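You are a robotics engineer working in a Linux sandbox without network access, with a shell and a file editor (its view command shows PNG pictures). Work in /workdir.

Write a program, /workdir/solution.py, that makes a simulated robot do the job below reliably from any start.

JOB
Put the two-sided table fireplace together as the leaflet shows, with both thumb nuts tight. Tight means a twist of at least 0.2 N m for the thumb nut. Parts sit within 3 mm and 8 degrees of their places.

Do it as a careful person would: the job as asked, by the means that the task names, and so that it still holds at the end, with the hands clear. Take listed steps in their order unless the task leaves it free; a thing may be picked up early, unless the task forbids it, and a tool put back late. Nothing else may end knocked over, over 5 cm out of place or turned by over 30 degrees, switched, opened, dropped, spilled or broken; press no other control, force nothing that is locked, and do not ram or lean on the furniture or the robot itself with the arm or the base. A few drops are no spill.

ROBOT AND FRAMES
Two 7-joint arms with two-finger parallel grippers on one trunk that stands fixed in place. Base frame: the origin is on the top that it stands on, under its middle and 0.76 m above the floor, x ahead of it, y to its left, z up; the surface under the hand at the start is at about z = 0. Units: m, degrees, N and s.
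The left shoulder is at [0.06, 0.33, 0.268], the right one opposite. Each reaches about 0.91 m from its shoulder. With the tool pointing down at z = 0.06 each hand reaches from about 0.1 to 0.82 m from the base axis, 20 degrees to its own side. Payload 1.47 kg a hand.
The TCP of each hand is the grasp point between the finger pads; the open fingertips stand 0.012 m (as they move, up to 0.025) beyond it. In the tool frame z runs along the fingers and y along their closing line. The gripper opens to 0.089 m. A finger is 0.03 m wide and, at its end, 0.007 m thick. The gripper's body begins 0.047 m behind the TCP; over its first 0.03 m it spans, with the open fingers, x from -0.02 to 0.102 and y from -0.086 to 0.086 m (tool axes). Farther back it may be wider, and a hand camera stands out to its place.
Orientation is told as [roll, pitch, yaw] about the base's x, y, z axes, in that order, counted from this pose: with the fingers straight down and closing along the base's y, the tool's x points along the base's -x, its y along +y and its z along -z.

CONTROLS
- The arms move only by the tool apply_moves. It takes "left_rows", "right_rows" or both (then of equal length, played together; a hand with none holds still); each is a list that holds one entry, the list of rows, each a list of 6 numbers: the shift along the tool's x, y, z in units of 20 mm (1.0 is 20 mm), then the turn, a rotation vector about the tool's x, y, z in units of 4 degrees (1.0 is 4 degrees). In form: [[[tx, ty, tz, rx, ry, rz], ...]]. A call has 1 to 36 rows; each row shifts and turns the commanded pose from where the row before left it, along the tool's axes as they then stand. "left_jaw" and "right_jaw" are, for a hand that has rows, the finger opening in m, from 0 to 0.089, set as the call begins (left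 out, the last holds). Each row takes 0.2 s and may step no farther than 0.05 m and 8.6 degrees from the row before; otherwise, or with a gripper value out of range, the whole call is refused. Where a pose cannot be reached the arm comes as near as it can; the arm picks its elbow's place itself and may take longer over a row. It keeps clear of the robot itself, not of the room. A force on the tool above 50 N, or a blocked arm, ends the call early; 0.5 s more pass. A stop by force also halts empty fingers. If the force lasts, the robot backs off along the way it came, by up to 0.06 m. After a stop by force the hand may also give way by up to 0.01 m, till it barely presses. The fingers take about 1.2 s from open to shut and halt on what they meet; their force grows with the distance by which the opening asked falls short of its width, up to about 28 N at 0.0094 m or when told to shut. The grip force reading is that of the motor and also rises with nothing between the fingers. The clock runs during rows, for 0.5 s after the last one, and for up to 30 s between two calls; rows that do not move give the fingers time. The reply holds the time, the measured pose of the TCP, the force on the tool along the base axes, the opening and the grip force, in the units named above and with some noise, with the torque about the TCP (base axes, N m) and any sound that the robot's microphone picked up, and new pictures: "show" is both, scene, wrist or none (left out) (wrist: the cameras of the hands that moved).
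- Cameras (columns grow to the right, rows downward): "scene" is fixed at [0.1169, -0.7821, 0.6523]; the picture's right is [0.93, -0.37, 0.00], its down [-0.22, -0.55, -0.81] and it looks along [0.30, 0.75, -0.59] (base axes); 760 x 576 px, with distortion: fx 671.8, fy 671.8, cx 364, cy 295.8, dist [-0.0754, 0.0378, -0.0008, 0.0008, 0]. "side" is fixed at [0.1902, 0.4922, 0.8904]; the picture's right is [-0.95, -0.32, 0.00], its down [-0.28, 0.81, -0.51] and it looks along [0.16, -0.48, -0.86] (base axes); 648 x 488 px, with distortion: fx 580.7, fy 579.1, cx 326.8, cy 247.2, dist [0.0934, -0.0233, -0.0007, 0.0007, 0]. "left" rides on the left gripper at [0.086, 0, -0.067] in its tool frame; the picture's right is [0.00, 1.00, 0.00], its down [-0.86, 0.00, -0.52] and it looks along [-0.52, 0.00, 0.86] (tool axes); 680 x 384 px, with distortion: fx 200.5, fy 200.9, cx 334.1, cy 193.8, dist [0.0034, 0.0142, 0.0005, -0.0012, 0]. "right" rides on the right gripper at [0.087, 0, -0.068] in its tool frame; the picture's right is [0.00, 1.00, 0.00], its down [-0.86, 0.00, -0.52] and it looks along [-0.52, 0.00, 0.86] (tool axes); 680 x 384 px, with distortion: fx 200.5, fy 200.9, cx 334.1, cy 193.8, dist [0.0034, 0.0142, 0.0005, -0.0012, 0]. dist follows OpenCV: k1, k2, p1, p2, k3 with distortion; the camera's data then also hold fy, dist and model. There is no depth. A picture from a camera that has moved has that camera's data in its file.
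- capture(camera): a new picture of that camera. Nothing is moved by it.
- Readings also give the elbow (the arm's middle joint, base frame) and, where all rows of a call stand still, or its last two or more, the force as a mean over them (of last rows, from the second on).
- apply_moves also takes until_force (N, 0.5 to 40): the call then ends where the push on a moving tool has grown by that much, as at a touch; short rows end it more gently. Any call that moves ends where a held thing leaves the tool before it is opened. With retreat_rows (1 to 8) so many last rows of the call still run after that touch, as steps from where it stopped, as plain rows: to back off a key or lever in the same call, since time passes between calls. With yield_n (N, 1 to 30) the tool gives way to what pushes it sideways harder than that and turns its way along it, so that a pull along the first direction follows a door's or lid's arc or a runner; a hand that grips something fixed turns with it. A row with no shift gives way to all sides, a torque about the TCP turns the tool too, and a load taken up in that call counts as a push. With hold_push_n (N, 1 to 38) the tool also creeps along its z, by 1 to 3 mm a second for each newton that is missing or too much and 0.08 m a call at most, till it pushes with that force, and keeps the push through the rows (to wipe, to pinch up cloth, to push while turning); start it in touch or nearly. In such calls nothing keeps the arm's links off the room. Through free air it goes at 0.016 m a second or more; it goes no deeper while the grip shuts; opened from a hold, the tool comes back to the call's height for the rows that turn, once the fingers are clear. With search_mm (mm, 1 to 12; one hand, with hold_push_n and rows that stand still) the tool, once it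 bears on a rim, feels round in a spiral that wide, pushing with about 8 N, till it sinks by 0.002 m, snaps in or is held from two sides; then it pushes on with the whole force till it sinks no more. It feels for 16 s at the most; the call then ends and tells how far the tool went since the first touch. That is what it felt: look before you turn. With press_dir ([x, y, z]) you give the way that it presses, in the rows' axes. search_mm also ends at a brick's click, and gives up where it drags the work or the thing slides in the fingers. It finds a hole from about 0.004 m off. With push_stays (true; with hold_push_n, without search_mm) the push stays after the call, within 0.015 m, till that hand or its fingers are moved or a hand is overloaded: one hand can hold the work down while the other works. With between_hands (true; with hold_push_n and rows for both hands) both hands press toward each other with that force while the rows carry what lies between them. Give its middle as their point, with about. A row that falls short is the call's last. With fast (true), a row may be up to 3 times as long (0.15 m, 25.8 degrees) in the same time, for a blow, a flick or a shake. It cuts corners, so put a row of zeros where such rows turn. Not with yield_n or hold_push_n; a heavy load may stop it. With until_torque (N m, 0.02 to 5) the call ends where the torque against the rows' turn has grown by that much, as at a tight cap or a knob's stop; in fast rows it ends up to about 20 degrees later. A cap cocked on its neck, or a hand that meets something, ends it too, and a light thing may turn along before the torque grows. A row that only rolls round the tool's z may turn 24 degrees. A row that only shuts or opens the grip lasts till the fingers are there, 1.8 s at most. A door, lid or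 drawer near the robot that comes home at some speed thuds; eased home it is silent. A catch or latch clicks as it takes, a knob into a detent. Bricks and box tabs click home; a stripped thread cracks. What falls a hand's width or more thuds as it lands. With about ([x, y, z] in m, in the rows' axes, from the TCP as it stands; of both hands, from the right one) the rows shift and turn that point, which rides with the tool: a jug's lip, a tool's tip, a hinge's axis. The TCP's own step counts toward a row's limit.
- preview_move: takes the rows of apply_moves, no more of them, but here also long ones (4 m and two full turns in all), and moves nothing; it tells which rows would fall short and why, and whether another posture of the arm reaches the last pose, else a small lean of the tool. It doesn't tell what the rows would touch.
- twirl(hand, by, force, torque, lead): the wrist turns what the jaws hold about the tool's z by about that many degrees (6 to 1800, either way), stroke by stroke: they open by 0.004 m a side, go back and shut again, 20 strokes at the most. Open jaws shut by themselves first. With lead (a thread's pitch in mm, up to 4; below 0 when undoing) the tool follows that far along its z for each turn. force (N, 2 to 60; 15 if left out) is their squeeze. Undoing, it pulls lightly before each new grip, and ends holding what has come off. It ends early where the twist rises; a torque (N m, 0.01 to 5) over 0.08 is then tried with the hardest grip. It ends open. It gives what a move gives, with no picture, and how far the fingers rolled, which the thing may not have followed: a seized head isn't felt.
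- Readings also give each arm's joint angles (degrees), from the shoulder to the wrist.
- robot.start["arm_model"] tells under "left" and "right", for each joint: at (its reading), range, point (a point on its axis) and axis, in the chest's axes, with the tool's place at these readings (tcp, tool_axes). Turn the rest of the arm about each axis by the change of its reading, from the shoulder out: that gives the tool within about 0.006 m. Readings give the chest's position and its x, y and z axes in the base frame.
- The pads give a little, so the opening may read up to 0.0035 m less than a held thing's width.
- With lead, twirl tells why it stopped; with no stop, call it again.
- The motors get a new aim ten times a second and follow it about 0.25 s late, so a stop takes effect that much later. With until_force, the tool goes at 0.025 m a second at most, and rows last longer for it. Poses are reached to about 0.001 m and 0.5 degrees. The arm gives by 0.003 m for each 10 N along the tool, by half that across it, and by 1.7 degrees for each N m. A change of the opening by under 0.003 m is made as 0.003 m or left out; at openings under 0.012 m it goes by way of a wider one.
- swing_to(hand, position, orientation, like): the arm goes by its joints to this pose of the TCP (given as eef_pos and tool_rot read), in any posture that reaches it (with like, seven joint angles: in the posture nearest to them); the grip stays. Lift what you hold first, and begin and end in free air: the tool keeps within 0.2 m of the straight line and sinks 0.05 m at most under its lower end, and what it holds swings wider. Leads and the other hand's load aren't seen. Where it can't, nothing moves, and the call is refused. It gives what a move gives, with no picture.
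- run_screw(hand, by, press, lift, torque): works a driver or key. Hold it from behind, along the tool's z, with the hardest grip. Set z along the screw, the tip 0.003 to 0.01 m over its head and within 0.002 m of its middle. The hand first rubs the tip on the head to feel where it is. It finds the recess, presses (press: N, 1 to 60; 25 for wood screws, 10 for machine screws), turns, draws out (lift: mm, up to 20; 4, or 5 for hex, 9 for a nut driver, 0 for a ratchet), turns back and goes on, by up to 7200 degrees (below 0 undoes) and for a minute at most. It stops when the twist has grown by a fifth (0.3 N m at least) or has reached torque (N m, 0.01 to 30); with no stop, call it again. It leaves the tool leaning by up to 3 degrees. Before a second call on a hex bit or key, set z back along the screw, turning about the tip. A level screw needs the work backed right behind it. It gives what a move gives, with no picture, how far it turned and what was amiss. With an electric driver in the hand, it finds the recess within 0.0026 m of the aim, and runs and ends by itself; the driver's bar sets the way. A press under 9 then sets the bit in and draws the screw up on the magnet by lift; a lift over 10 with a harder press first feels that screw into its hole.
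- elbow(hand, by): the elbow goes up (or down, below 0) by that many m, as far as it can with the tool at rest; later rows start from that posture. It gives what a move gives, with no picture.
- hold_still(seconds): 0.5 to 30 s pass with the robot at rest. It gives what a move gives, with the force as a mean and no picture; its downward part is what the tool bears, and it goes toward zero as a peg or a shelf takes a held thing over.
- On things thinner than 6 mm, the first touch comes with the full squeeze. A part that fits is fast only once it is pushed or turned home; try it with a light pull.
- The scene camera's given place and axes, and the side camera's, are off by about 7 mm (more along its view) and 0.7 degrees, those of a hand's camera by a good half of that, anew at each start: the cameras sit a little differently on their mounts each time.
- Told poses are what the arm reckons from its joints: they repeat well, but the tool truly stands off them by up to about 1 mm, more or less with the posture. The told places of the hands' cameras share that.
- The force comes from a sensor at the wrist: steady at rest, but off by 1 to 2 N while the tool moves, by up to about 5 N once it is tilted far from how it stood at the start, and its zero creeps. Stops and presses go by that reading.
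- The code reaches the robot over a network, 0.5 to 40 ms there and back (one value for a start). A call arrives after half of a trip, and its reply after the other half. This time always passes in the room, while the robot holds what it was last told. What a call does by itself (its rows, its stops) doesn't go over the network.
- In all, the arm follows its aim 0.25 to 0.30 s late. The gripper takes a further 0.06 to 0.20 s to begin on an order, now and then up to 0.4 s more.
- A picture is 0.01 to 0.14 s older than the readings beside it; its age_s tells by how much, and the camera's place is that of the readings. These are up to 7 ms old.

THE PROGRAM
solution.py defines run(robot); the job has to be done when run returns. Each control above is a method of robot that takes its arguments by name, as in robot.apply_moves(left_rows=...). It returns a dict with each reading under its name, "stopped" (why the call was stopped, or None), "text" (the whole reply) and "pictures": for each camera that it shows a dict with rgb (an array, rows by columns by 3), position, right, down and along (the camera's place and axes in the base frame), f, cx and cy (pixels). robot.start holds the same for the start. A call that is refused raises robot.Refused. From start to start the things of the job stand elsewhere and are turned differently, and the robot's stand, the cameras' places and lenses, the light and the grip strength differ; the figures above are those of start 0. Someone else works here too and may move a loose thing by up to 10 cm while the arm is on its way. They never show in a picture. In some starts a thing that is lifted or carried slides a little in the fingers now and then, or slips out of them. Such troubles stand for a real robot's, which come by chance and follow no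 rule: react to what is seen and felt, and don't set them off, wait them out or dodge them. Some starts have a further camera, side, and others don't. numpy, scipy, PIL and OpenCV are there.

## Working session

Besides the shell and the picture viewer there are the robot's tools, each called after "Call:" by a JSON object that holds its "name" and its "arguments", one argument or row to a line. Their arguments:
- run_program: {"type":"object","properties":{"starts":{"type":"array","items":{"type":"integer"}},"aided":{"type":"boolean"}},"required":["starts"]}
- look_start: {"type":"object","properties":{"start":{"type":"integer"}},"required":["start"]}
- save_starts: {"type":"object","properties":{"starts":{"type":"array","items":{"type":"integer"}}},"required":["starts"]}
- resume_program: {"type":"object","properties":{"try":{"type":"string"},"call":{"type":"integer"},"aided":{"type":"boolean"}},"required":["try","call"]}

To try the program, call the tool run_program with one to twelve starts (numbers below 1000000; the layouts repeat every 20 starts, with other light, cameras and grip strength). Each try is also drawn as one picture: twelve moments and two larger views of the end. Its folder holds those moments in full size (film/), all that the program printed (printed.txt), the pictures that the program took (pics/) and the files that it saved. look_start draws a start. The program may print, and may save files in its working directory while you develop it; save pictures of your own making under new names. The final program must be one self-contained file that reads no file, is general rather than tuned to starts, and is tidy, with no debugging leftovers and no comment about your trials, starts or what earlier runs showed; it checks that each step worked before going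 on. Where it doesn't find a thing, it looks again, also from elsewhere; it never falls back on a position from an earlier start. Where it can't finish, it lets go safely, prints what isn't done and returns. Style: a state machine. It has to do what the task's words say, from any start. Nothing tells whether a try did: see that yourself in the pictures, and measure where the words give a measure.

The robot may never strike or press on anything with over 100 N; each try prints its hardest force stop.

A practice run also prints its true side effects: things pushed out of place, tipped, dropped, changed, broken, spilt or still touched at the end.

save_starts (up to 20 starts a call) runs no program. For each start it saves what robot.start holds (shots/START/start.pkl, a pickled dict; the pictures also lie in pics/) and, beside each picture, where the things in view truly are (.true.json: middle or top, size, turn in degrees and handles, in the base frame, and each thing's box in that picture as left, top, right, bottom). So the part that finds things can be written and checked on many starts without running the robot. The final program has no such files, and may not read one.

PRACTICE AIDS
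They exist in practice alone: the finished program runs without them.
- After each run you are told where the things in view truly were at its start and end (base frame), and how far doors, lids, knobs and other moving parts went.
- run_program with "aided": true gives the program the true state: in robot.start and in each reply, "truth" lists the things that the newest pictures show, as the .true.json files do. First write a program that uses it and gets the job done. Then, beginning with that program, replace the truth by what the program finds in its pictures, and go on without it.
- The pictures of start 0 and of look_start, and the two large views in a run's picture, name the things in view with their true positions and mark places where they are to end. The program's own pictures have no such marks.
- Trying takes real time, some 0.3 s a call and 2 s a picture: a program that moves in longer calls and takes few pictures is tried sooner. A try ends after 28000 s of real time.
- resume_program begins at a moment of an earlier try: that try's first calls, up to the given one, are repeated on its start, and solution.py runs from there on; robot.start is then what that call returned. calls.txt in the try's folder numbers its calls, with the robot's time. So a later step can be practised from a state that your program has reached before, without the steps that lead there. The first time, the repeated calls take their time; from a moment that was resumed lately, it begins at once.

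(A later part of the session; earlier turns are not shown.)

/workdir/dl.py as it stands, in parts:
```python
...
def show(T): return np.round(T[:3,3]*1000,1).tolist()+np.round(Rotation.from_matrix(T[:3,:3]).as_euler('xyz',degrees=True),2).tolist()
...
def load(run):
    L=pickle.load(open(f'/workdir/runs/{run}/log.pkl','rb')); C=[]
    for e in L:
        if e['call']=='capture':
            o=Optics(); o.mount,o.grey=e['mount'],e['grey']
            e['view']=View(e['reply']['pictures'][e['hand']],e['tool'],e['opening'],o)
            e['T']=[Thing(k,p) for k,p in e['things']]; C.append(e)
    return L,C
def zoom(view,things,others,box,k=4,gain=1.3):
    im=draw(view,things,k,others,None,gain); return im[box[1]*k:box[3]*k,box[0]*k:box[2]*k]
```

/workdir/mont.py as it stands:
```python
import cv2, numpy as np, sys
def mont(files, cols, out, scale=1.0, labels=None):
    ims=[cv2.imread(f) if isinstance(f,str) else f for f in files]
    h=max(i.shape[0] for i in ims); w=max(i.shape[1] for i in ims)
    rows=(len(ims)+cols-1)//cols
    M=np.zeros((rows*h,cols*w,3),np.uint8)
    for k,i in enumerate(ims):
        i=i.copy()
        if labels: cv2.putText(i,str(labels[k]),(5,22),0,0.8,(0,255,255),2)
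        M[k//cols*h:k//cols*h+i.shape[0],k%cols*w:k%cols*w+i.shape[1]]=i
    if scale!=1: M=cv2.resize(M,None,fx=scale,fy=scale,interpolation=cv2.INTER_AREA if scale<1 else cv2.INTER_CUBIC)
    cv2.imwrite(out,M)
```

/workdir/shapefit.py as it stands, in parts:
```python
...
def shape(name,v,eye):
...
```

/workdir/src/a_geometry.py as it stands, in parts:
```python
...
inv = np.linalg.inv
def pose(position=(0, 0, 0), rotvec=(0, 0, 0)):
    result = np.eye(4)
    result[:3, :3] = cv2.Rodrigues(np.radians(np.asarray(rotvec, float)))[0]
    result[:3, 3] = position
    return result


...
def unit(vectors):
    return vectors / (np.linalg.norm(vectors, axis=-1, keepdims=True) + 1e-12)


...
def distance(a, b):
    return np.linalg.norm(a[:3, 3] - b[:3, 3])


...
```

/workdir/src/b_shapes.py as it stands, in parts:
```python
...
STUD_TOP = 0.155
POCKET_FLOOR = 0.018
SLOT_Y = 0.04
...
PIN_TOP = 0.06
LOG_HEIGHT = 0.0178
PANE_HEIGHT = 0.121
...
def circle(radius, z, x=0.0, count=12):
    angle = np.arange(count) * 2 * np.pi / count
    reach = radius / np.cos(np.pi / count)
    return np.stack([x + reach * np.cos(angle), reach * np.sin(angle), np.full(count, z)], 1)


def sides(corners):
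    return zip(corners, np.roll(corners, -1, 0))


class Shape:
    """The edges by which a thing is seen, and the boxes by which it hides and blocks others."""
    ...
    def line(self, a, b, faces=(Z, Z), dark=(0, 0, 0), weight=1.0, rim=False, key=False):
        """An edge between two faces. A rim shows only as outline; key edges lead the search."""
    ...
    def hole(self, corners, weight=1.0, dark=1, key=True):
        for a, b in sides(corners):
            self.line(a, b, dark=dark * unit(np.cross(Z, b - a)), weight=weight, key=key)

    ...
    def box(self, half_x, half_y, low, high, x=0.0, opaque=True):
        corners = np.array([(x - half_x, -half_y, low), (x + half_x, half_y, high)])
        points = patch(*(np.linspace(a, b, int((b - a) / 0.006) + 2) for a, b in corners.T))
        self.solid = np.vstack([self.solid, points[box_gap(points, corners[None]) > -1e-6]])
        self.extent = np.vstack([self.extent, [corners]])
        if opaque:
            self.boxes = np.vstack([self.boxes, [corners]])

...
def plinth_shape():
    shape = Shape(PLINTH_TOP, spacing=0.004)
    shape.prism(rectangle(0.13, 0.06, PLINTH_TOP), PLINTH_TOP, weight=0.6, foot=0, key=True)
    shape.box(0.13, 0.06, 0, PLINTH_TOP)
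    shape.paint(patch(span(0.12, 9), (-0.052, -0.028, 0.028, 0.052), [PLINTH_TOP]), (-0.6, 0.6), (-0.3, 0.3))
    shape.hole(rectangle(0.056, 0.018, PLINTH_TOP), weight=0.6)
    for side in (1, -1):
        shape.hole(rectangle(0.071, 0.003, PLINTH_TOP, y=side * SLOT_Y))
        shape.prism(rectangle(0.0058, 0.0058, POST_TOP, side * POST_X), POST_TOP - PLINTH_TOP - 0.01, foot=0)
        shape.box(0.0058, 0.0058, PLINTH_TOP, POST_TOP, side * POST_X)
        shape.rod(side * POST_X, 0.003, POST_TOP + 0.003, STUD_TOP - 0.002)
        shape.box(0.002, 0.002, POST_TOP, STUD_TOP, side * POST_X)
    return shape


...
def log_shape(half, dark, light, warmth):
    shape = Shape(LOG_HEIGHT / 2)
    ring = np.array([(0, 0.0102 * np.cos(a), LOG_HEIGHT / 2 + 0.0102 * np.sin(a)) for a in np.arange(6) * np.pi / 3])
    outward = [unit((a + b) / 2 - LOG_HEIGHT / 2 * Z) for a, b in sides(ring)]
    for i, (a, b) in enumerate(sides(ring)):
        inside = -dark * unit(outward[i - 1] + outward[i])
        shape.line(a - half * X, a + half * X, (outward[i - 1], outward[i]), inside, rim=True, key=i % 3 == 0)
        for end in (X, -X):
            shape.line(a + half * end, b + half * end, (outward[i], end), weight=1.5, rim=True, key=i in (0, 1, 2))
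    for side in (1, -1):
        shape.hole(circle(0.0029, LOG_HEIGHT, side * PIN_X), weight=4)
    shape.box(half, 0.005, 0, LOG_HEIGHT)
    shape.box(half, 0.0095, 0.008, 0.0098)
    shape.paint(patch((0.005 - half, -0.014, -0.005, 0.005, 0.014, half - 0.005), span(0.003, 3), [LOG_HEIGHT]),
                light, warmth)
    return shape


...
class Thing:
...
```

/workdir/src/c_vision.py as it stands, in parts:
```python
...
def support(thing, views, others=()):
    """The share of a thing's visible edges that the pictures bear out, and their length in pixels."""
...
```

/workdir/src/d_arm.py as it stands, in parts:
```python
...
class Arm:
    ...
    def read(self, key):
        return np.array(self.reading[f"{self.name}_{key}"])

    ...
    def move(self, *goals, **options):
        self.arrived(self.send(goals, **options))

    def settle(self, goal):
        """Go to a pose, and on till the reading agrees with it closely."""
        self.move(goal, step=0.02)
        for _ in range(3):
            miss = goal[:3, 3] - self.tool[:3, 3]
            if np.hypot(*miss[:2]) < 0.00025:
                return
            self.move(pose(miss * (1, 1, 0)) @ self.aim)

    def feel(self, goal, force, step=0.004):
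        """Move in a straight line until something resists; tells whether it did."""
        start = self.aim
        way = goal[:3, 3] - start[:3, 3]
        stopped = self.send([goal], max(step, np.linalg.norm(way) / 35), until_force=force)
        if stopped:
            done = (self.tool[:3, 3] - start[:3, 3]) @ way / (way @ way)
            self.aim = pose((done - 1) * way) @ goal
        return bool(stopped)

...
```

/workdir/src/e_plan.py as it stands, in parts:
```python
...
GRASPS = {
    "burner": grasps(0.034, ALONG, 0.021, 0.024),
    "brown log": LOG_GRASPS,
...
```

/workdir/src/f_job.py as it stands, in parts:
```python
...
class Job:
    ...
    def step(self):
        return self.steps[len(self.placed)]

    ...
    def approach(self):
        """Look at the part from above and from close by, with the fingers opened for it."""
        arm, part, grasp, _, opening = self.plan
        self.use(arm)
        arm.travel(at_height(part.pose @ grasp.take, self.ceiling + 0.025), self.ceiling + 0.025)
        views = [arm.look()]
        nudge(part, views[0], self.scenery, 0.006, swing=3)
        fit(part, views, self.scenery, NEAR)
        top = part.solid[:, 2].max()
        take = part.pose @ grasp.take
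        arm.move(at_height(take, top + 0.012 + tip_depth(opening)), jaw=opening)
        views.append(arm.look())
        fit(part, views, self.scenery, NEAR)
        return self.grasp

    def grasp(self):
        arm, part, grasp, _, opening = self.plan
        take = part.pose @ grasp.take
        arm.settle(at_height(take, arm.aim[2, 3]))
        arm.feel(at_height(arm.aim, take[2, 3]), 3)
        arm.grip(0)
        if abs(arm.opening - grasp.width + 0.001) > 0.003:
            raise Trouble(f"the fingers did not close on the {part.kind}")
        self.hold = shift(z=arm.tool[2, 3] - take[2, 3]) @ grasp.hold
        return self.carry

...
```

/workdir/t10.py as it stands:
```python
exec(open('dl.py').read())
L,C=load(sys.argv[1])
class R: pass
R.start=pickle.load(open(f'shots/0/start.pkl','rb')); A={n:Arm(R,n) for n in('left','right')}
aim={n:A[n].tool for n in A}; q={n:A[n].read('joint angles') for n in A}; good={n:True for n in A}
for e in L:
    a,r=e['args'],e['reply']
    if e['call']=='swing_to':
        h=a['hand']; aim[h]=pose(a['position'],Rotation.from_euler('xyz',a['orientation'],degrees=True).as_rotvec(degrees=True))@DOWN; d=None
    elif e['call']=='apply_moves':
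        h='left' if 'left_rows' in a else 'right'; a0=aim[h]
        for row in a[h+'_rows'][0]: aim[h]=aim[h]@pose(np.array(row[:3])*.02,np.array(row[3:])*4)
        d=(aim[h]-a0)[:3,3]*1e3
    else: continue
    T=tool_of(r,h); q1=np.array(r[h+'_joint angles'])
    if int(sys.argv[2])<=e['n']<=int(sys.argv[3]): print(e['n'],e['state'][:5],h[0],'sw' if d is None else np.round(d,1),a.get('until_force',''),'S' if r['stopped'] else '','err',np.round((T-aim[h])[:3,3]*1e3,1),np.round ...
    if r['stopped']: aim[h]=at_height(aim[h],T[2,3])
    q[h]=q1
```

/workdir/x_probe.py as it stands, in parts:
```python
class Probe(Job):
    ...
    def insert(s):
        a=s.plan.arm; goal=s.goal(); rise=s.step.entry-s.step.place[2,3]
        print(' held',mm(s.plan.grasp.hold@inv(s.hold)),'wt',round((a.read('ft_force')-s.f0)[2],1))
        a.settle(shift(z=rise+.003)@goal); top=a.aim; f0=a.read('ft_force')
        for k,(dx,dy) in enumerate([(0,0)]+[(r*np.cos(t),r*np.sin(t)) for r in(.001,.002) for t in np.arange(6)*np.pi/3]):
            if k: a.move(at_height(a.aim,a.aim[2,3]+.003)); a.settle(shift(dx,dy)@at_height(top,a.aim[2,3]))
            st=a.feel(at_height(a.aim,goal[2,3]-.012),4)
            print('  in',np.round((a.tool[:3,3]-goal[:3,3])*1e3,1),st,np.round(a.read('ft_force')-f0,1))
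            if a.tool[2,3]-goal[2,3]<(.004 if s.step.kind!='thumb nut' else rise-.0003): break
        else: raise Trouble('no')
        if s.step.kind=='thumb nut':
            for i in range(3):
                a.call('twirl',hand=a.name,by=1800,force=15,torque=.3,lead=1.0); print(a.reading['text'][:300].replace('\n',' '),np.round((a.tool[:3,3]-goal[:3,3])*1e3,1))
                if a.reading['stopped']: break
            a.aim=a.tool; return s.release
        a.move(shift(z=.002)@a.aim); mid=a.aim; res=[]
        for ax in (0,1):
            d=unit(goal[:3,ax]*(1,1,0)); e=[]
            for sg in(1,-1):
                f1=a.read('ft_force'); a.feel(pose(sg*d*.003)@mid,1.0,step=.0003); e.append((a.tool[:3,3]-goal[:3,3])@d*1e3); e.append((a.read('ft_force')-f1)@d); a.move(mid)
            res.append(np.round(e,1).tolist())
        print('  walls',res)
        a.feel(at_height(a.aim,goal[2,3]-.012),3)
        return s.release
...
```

View /workdir/v/m.png

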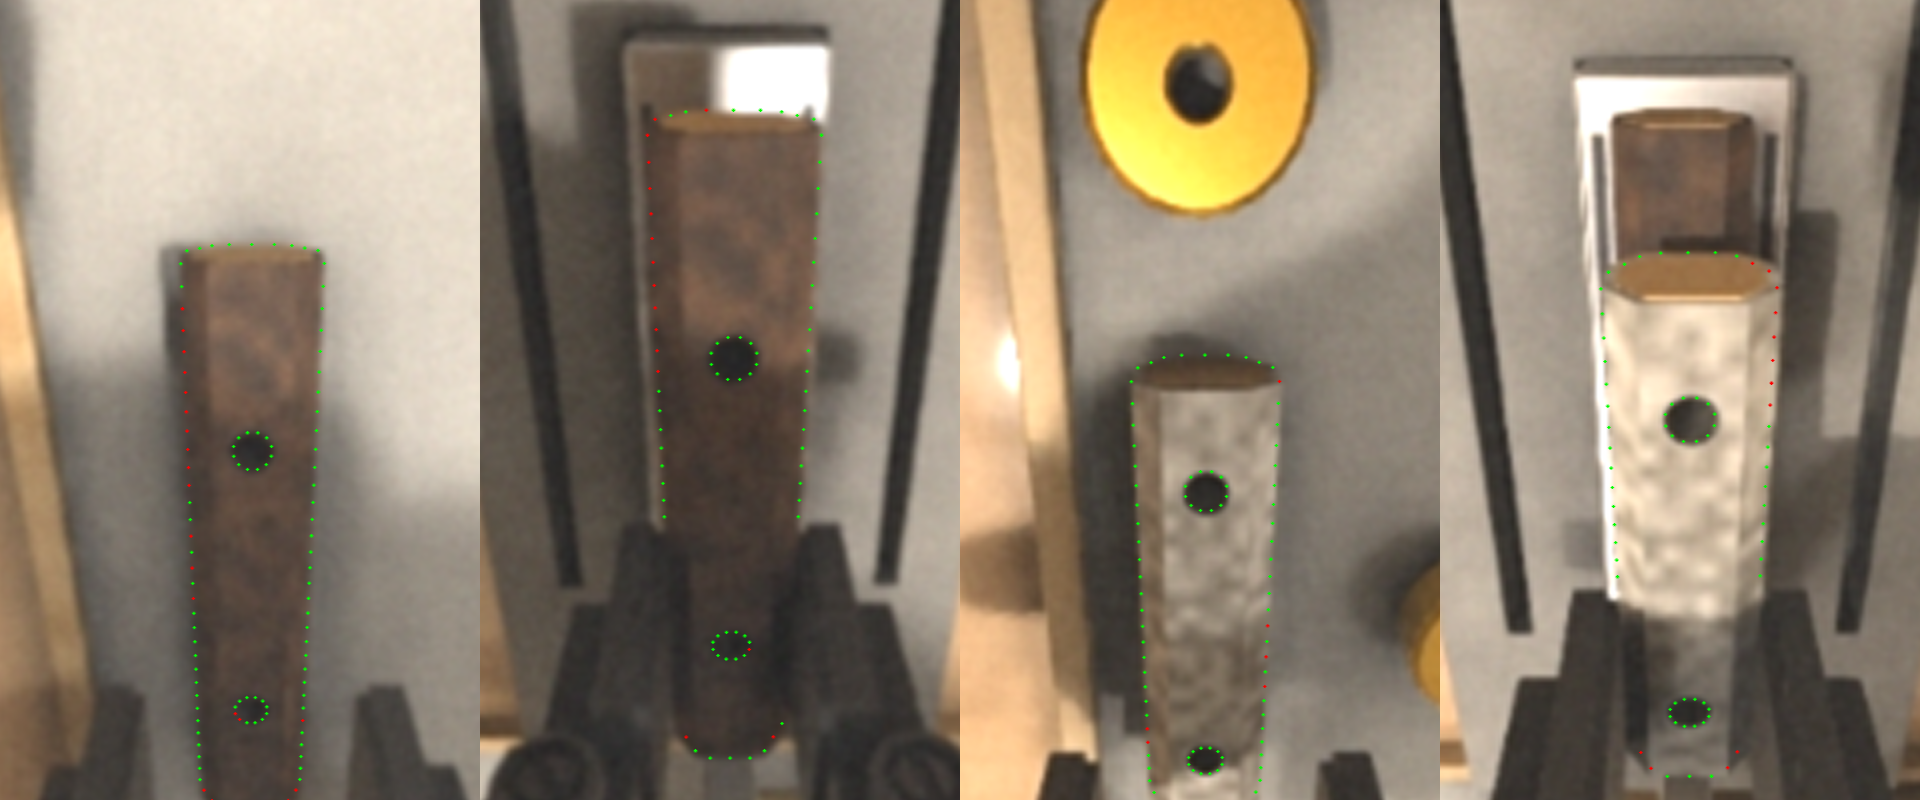

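```bash
cd /workdir && python3 - <<'E'
p='src/b_shapes.py'; s=open(p).read()
s=s.replace("POCKET_FLOOR = 0.018","POCKET_FLOOR = 0.021").replace("LOG_HEIGHT = 0.0178","LOG_HEIGHT = 0.018")
a=s.index('    ring = np.array([(0, 0.0102'); b=s.index('    for side in (1, -1):\n        shape.hole(circle(0.0029')
s=s[:a]+'''    upper = np.array([(0, 0.01, 0.0045), (0, 0.0055, 0.009), (0, -0.0055, 0.009), (0, -0.01, 0.0045)])
    ring = np.vstack([upper, -upper]) + LOG_HEIGHT / 2 * Z
    outward = [unit(np.cross(b - a, X)) for a, b in sides(ring)]
    for i, (a, b) in enumerate(sides(ring)):
        inside = -dark * unit(outward[i - 1] + outward[i])
        shape.line(a - half * X, a + half * X, (outward[i - 1], outward[i]), inside, rim=True, key=i in (0, 3))
        for end in (X, -X):
            shape.line(a + half * end, b + half * end, (outward[i], end), weight=1.5, key=i < 3)
'''+s[b:]
s=s.replace("Shape(LOG_HEIGHT / 2)","Shape(LOG_HEIGHT - 0.003)").replace("shape.box(half, 0.0095, 0.008, 0.0098)","shape.box(half, 0.0098, 0.0045, 0.0135)")
open(p,'w').write(s)
p='src/d_arm.py'; s=open(p).read()
a=s.index('    def settle('); b=s.index('    def feel(')
s=s[:a]+s[b:]; open(p,'w').write(s)
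p='src/f_job.py'; s=open(p).read()
s=s.replace("arm.settle(","arm.move("); open(p,'w').write(s)
p='src/e_plan.py'; s=open(p).read()
s=s.replace("ALONG, 0.021, 0.024","ALONG, 0.02, 0.024"); open(p,'w').write(s)
p='x_probe.py'; s=open(p).read()
s=s.replace("a.settle(","a.move(").replace("(.004 if s.step.kind!='thumb nut' else rise-.0003)","(.006 if s.step.kind!='thumb nut' else rise+.002)").replace("np.round(a.read('ft_force')-f0,1))\n            if","np.round(a.read('ft_force')-f0,1).tolist())\n            if")
open(p,'w').write(s)
E
./build.sh x_rec.py x_probe.py
```

```text
1194 solution.py
```

Call:
{"name": "run_program", "arguments": {
  "starts": [0]
}}

```text
start 0: the program ran to its end; ended at 793 s after 441 calls; force stops 1, the hardest at 101 N; side effects: fire hood is still touched; picture: runs/007_start0/film.png
truly, at the start (base frame, m): burner middle [0.458, 0.233, 0.035], turned -88.0 degrees; brown log middle [0.516, 0.233, 0.014], turned -92.0 degrees; white log middle [0.294, -0.213, 0.014], turned -1.0 degrees; sandstone block middle [0.26, 0.281, 0.023], turned -2.0 degrees; sandstone block middle [0.4, 0.185, 0.023], turned -1.0 degrees; slate block middle [0.26, 0.185, 0.023], turned 0.0 degrees; slate block middle [0.33, 0.281, 0.023], turned 1.0 degrees; sandstone block middle [0.4, 0.281, 0.023], turned 2.0 degrees; sandstone block middle [0.33, 0.185, 0.023], turned 3.0 degrees; glass pane middle [0.464, -0.211, 0.066], turned -1.0 degrees; glass pane middle [0.464, -0.253, 0.066], turned -1.0 degrees; fireplace hood middle [0.387, -0.349, 0.029], turned -1.0 degrees; thumb nut middle [0.29, -0.259, 0.013], turned 3.0 degrees; thumb nut middle [0.365, -0.213, 0.013], turned -73.0 degrees; kettle lid middle [0.534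, 0.446, 0.215], turned to -0.0 degrees (shut 0.0, open 82.0); fireplace plinth middle [0.42, -0.035, 0.078], turned -90.0 degrees
truly, at the end (base frame, m): burner middle [0.421, -0.036, 0.05], turned -90.0 degrees; brown log middle [0.421, -0.036, 0.059], turned -90.0 degrees; white log middle [0.421, -0.036, 0.077], turned 90.0 degrees; sandstone block middle [0.421, 0.065, 0.126], turned 90.0 degrees; sandstone block middle [0.421, -0.136, 0.126], turned -90.0 degrees; slate block middle [0.421, -0.135, 0.09], turned 90.0 degrees; slate block middle [0.421, 0.065, 0.09], turned 90.0 degrees; sandstone block middle [0.42, -0.135, 0.054], turned 90.0 degrees; sandstone block middle [0.42, 0.066, 0.054], turned 90.0 degrees; glass pane middle [0.463, -0.034, 0.081], turned -90.0 degrees; glass pane middle [0.379, -0.034, 0.081], turned -90.0 degrees; fireplace hood middle [0.421, -0.035, 0.168], turned -90.0 degrees; thumb nut middle [0.42, -0.135, 0.156], turned 17.0 degrees; thumb nut middle [0.366, -0.212, 0.013], turned -74.0 degrees; fireplace parts tray middle [0.388, -0.296, 0.012], turned -91.0 degrees; fireplace plinth middle [0.42, -0.035, 0.078], turned -90.0 degrees
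truly, parts that move: kettle lid turns from 0 (shut) to 82 (open) degrees: -0 at the start, -0 to -0 on the way, -0 at the end
-2.5
  in [-0.1  0.1 14.7] True [0.5, 0.1, 0.0]
  in [ 0.9 -0.  -1.3] True [0.2, 0.0, 0.0]
  walls [[0.6, -0.8, -1.5, 1.0], [1.4, -0.4, 0.6, 0.7]]
-- call 343 step 10
glass pane right w 0.0064 F [-0.8 -0.9  1. ] dz -0.2 z 5.3
 held [-1.2, -0.4, 0.4, -0.0, -0.0, -0.1] wt -2.1
  in [-0.2  0.4 12.9] True [-0.1, 0.2, -0.3]
  in [ 0.8 -0.2 12.3] True [0.0, -0.3, -0.1]
  in [ 0.4  1.  12.7] True [0.1, -0.1, 0.2]
  in [-0.5  1.6 12.8] True [-0.1, 0.2, -0.1]
  in [-1.  -0.1 12.8] True [-0.1, 0.0, -0.3]
  in [-0.5 -1.  12.4] True [-0.1, 0.1, -0.2]
  in [ 0.3 -1.  -3.4] True [0.6, 0.1, -0.2]
  walls [[-0.9, -0.4, -0.9, -0.4], [1.4, -0.2, -0.4, 0.2]]
-- call 389 step 11
hood right w 0.036 F [1.1 0.1 0. ] dz -0.4 z 6.2
 held [1.3, -0.1, 0.3, 0.1, -0.0, -0.0] wt -3.1
  in [0.4 0.3 0.4] True [0.1, 0.1, 0.8]
  walls [[1.0, -0.5, -1.1, 0.5], [1.2, -0.5, -0.8, 0.3]]
-- call 417 step 12
thumb nut right w 0.026 F [-0.2  0.4  0. ] dz 0.1 z 6.5
 held [-1.0, -1.0, 0.1, -0.0, 0.0, -0.0] wt -0.4
  in [0.1 0.1 6.5] True [0.0, -0.2, 0.6]
t: 675.5 left_eef_pos: [0.3466, 0.4942, 0.4202] left_tool_rot: [0.1, 0.0, 90.0] left_ft_force: [0.1, 0.3, -0.3] left_mean force: [0.17, 0.24, -0.32] left_moment: [-0.04, 0.02, 0.0] left_grip_width: 0.0636 left_grasp_force: 0.0 left_joint angles: [-31.2, -25.4, 1.0, 109.6, 0.3, 95.9, -120.2] left_elb [0.  0.  2.4]
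t: 737.7 left_eef_pos: [0.3466, 0.4942, 0.4202] left_tool_rot: [0.1, 0.0, 90.0] left_ft_force: [0.2, 0.4, -0.2] left_mean force: [0.19, 0.32, -0.15] left_moment: [-0.06, 0.03, -0.01] left_grip_width: 0.0636 left_grasp_force: 0.1 left_joint angles: [-31.1, -25.4, 1.0, 109.6, 0.3, 95.9, -120.2] left_e [ 0.1 -0.2 -1. ]
t: 781.4 left_eef_pos: [0.3466, 0.4942, 0.4202] left_tool_rot: [0.1, 0.0, 90.0] left_ft_force: [0.0, 0.2, -0.3] left_mean force: [0.07, 0.28, -0.2] left_moment: [-0.03, 0.01, -0.01] left_grip_width: 0.0636 left_grasp_force: 0.1 left_joint angles: [-31.1, -25.4, 0.9, 109.6, 0.3, 95.9, -120.2] left_el [ 0.8 -0.8 -2.4]
-- call 438 step 13
^^^^^^^^^^
  File "solution.py", line 797, in move
    self.arrived(self.send(goals, **options))
    ~~~~~~~~~~~~^^^^^^^^^^^^^^^^^^^^^^^^^^^^^
  File "solution.py", line 766, in arrived
    raise Trouble(f"the {self.name} hand did not get where it was sent ({stopped})")
<run_path>.Trouble: the right hand did not get where it was sent (stopped in row 5 (right hand): the force on the tool passed its limit at 101 N (the readings are from after the stop); the commanded pose is now the measured one)
```

```bash
cd /workdir && head -c 5200 runs/007_start0/printed.txt | grep -v '^t:' | cut -c1-110 | awk '/^  in/{c++; l=$0; if(c==1)print; next} {if(c>1)print l" x"c; c=0; print}' | head -60; python3 t10.py 007_start0 430 445; python3 - <<'E'
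exec(open('/workdir/dl.py').read())
L,C=load('007_start0')
for e in L:
    if e['call']=='twirl': print({k:v for k,v in e['reply'].items() if not k.startswith(('left','chest','text','pic'))}); print(e['reply']['text'][-420:])
print(L[-1]['reply']['right_eef_pos'],L[-1]['reply']['right_tool_rot'],L[-1]['reply']['right_grip_width'],L[-1]['args'].get('right_jaw'))
E
```

```text
-- call 23 step 0
burner left w 0.034 F [0.1 1.1 1.5] dz -0.7 z 4.2
 held [-0.3, -0.1, 1.8, 0.0, -0.0, -0.3] wt -2.0
  in [ 0.3  0.1 -1.1] True [0.3, 0.0, -0.3]
  walls [[-0.2, 0.0, -1.2, 0.7], [0.5, -0.6, -0.5, 0.7]]
-- call 54 step 1
brown log left w 0.02 F [-0.4 -0.1  0.6] dz 0.5 z 5.9
 held [0.7, -0.2, -0.4, -0.0, 0.0, 0.1] wt -0.1
  in [ 0.4 -0.7  1.2] True [0.0, -0.2, 1.3]
  walls [[1.2, -0.8, -0.9, 1.1], [0.7, -0.3, -0.9, 0.6]]
-- call 83 step 2
white log right w 0.02 F [-0.1  0.2  0.3] dz -0.1 z 6.3
 held [1.2, 0.1, 0.3, 0.0, 0.1, -0.1] wt 0.1
  in [0.3 0.4 3.8] True [0.0, -0.3, 1.1]
  walls [[2.1, -0.2, -0.2, -0.5], [0.3, -0.4, -1.8, 0.4]]
-- call 113 step 3
sandstone block left w 0.04 F [ 0.3  0.1 -0.2] dz 0.5 z 4.8
 held [0.0, 0.1, 0.0, 0.0, 0.1, -0.1] wt -1.9
  in [ 0.2 -0.  -0.2] True [0.0, 0.1, 0.1]
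  walls [[0.4, -0.3, -0.8, 0.7], [0.4, -0.8, -0.6, 1.4]]
-- call 143 step 4
sandstone block left w 0.04 F [-0.2  0.2  0.7] dz -0.2 z 5.0
 held [-0.7, 0.4, -0.2, -0.0, 0.1, 0.1] wt -1.4
  in [ 0.4  0.2 -0.6] True [0.0, -0.1, 0.1]
  walls [[0.5, -0.7, -0.6, 0.5], [1.0, -1.1, -0.1, 0.4]]
-- call 171 step 5
slate block left w 0.04 F [ 0.8  0.1 -0.2] dz -0.7 z 4.7
 held [0.6, -0.1, 0.6, 0.0, 0.0, -0.3] wt -2.1
  in [-0.5  0.2 -0.3] True [-0.4, -0.1, 0.1]
  walls [[-0.5, -0.3, -1.5, 1.2], [0.7, -1.9, -0.5, 0.8]]
-- call 199 step 6
slate block left w 0.04 F [ 0.4 -0.3 -0.2] dz -0.2 z 4.5
 held [0.1, -0.1, 0.2, -0.0, 0.1, 0.2] wt -1.4
  in [ 0.2 -0.1 68.3] True [-0.2, -0.1, 0.1]
  in [-1.  -0.4 -0.8] True [-0.2, 0.3, -0.2] x5
  walls [[-0.8, -0.4, -1.6, 0.0], [0.8, -0.9, -0.3, 0.4]]
-- call 239 step 7
sandstone block left w 0.056 F [-0.1  0.2  0.1] dz 0.8 z 4.9
 held [0.3, 1.6, -1.0, 0.0, -0.0, 0.1] wt -1.7
  in [ 0.4  0.6 31.5] True [-0.4, 1.1, 0.3]
  in [ 0.7  1.  -1.1] True [-0.2, 0.1, -0.2] x3
  walls [[-0.7, -0.4, -2.0, 2.1], [0.3, -0.1, -0.8, -0.2]]
-- call 273 step 8
sandstone block right w 0.04 F [ 0.2  0.3 -0.4] dz -0.0 z 6.3
 held [2.5, 0.7, -0.6, -0.0, -0.1, 0.1] wt -1.6
  in [-0.9  0.2 19.5] True [-2.0, -0.5, -0.1]
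  in [-0.8  0.6 -0.4] True [-0.3, 0.1, -0.3] x4
  walls [[-0.7, 0.1, -1.9, 0.1], [-0.9, -1.8, -1.0, 0.3]]
-- call 312 step 9
glass pane right w 0.0072 F [ 0.1 -1.8 -0.5] dz -0.1 z 5.3
 held [-1.1, -0.3, 0.5, -0.0, -0.0, -0.1] wt -2.5
  in [-0.1  0.1 14.7] True [0.5, 0.1, 0.0]
  in [ 0.9 -0.  -1.3] True [0.2, 0.0, 0.0] x2
  walls [[0.6, -0.8, -1.5, 1.0], [1.4, -0.4, 0.6, 0.7]]
-- call 343 step 10
glass pane right w 0.0064 F [-0.8 -0.9  1. ] dz -0.2 z 5.3
 held [-1.2, -0.4, 0.4, -0.0, -0.0, -0.1] wt -2.1
  in [-0.2  0.4 12.9] True [-0.1, 0.2, -0.3]
  in [ 0.3 -1.  -3.4] True [0.6, 0.1, -0.2] x7
  walls [[-0.9, -0.4, -0.9, -0.4], [1.4, -0.2, -0.4, 0.2]]
431 inser r [ 0.5 -0.4 -4.9]   err [0.8 0.1 0. ] [ 0.1  0.2 -0.2] dq [ 0.   0.4 -0.1  0.3  0.  -0.8 -0.1] 611.7
432 inser r [  0.   0. -22.] 4 S err [ 0.1  0.1 18.5] [ 0.1  0.2 -0.2] dq [-0.1  0.2  0.1  0.5  0.  -0.7  0. ] 612.8
436 relea r [0. 0. 0.]   err [ 0.8 -0.8 -9. ] [ 0.2 -0.3 85.9] dq [ -5.3   0.5   5.    1.1   0.8  -1.9 -87. ] 782.4
437 relea r [ 0.2 -0.  30. ]   err [ 0.  -1.  -8.9] [ 0.2 -0.3 85.9] dq [ 0.  -2.4 -0.1 -2.9  0.2  5.2 -0.1] 783.5
438 relea r [ 0.2 -0.  36.1]   err [-0.5 -0.3 -8.9] [ 0.2 -0.3 85.9] dq [ 0.1 -2.  -0.1 -4.2  0.2  6.1  0. ] 784.3
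439 appro r sw   err [-0.7  0.  -0.4] [-0.  -0.1  0. ] dq [ -1.  -16.7  -6.   14.2  -1.6   2.8 114.1] 791.4
441 appro r [   0.     1.  -187.3]  S err [-0.2 -0.2 52.9] [ 0.1  0.7 -0.7] dq [ -0.1  13.2   0.   13.2   0.6 -25.7  -2.8] 792.9
{'stopped': None, 't': 675.5, 'right_eef_pos': [0.4201, -0.1358, 0.1818], 'right_tool_rot': [0.4, 0.2, 49.3], 'right_ft_force': [0.3, -0.7, -0.3], 'right_mean force': [0.23, -0.62, -0.25], 'right_moment': [0.11, 0.04, 0.0], 'right_grip_width': 0.0388, 'right_grasp_force': 0.1, 'right_joint angles': [5.8, -8.7, 21.7, 133.6, 4.2, 54.8, 155.6], 'right_elbow': [0.0621, -0.3101, 0.5649], 'fingers rolled': 1060.0, 'strokes': 7}
right_tool_rot: [0.4, 0.2, 49.3]
right_ft_force: [0.3, -0.7, -0.3]
right_mean force: [0.23, -0.62, -0.25]
right_moment: [0.11, 0.04, 0.0]
right_grip_width: 0.0388
right_grasp_force: 0.1
right_joint angles: [5.8, -8.7, 21.7, 133.6, 4.2, 54.8, 155.6]
right_elbow: [0.0621, -0.3101, 0.5649]
chest position: [0.0, 0.0, 0.2679]
chest axes: [[1.0, 0.0, 0.0], [0.0, 1.0, 0.0], [0.0, 0.0, 1.0]]
fingers rolled: 1060.0
strokes: 7
{'stopped': None, 't': 737.7, 'right_eef_pos': [0.4202, -0.136, 0.1784], 'right_tool_rot': [-0.2, -0.6, 49.7], 'right_ft_force': [0.2, -0.5, -0.2], 'right_mean force': [0.25, -0.46, 0.05], 'right_moment': [0.05, 0.04, 0.0], 'right_grip_width': 0.0388, 'right_grasp_force': 0.0, 'right_joint angles': [3.7, -9.2, 23.9, 134.8, 4.7, 53.1, 154.9], 'right_elbow': [0.059, -0.309, 0.5651], 'fingers rolled': 900.0, 'strokes': 6}
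]
right_tool_rot: [-0.2, -0.6, 49.7]
right_ft_force: [0.2, -0.5, -0.2]
right_mean force: [0.25, -0.46, 0.05]
right_moment: [0.05, 0.04, 0.0]
right_grip_width: 0.0388
right_grasp_force: 0.0
right_joint angles: [3.7, -9.2, 23.9, 134.8, 4.7, 53.1, 154.9]
right_elbow: [0.059, -0.309, 0.5651]
chest position: [0.0, 0.0, 0.2679]
chest axes: [[1.0, 0.0, 0.0], [0.0, 1.0, 0.0], [0.0, 0.0, 1.0]]
fingers rolled: 900.0
strokes: 6
{'stopped': 'the twist at the wrist rose to the torque asked for', 't': 781.4, 'right_eef_pos': [0.4209, -0.1366, 0.177], 'right_tool_rot': [0.2, 0.2, -64.5], 'right_ft_force': [0.4, -0.6, -0.4], 'right_mean force': [0.43, -0.61, -0.28], 'right_moment': [0.08, 0.07, 0.01], 'right_grip_width': 0.0388, 'right_grasp_force': 0.0, 'right_joint angles': [21.5, -8.0, 6.4, 134.6, 1.3, 53.2, -88.4], 'right_elbow': [0.0679, -0.3211, 0.5651], 'fingers rolled': 206.0, 'strokes': 5}
-0.4]
right_mean force: [0.43, -0.61, -0.28]
right_moment: [0.08, 0.07, 0.01]
right_grip_width: 0.0388
right_grasp_force: 0.0
right_joint angles: [21.5, -8.0, 6.4, 134.6, 1.3, 53.2, -88.4]
right_elbow: [0.0679, -0.3211, 0.5651]
chest position: [0.0, 0.0, 0.2679]
chest axes: [[1.0, 0.0, 0.0], [0.0, 1.0, 0.0], [0.0, 0.0, 1.0]]
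fingers rolled: 206.0
strokes: 5
stopped: the twist at the wrist rose to the torque asked for
[0.3651, -0.2133, 0.1087] [-0.1, -0.7, 177.5] 0.0336 0.034
```

View /workdir/runs/007_start0/film.png

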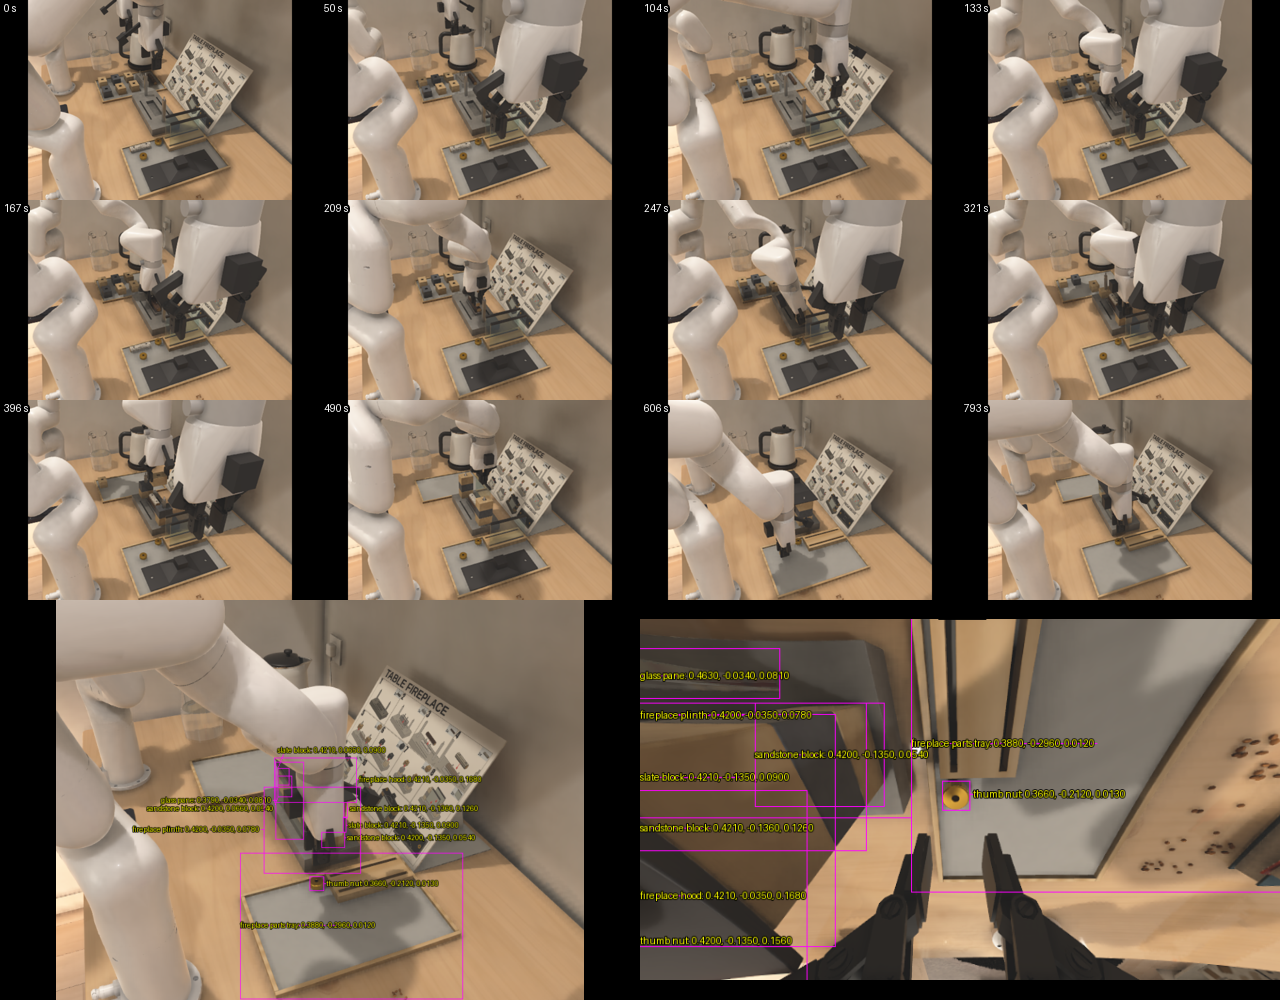

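```bash
cd /workdir
cat > t9.py <<'E'
exec(open('dl.py').read())
L,C=load('007_start0')
ims=[]
for st in (3,6,8,9,11,12):
    e=[c for c in C if c['step']==st and c['state']=='carry'][1]; v=e['view']; k=e['part']
    b=Thing(k,e['tool']@inv(e['hold']))
    T=[t for t in e['T'] if distance(t.pose,b.pose)>.001 and not(t.kind==k and t.pose[2,3]>.15)]
    print(st,show(b.pose),np.round(support(b,[v]),2))
    ims.append(zoom(v,[b,T[0]],T+[b],(235,20,435,300),3,1.4))
mont(ims,3,'v/m.png')
E
python3 t9.py
```

```text
3 [420.7, -134.9, 163.6, -0.09, 0.06, 179.74] [  0.78 599.23]
6 [421.3, 64.8, 163.2, -0.0, -0.18, -179.97] [  0.74 487.52]
8 [421.2, 63.0, 162.9, 0.1, -0.05, 179.71] [  0.7  558.96]
9 [460.7, -36.0, 44.0, -0.1, -0.1, 89.71] [  0.58 238.33]
11 [420.6, -37.0, 163.8, -0.03, -0.12, -90.13] [   0.62 1273.44]
12 [419.3, -136.0, 163.0, 0.2, 0.1, 29.4] [  0.61 162.72]
```

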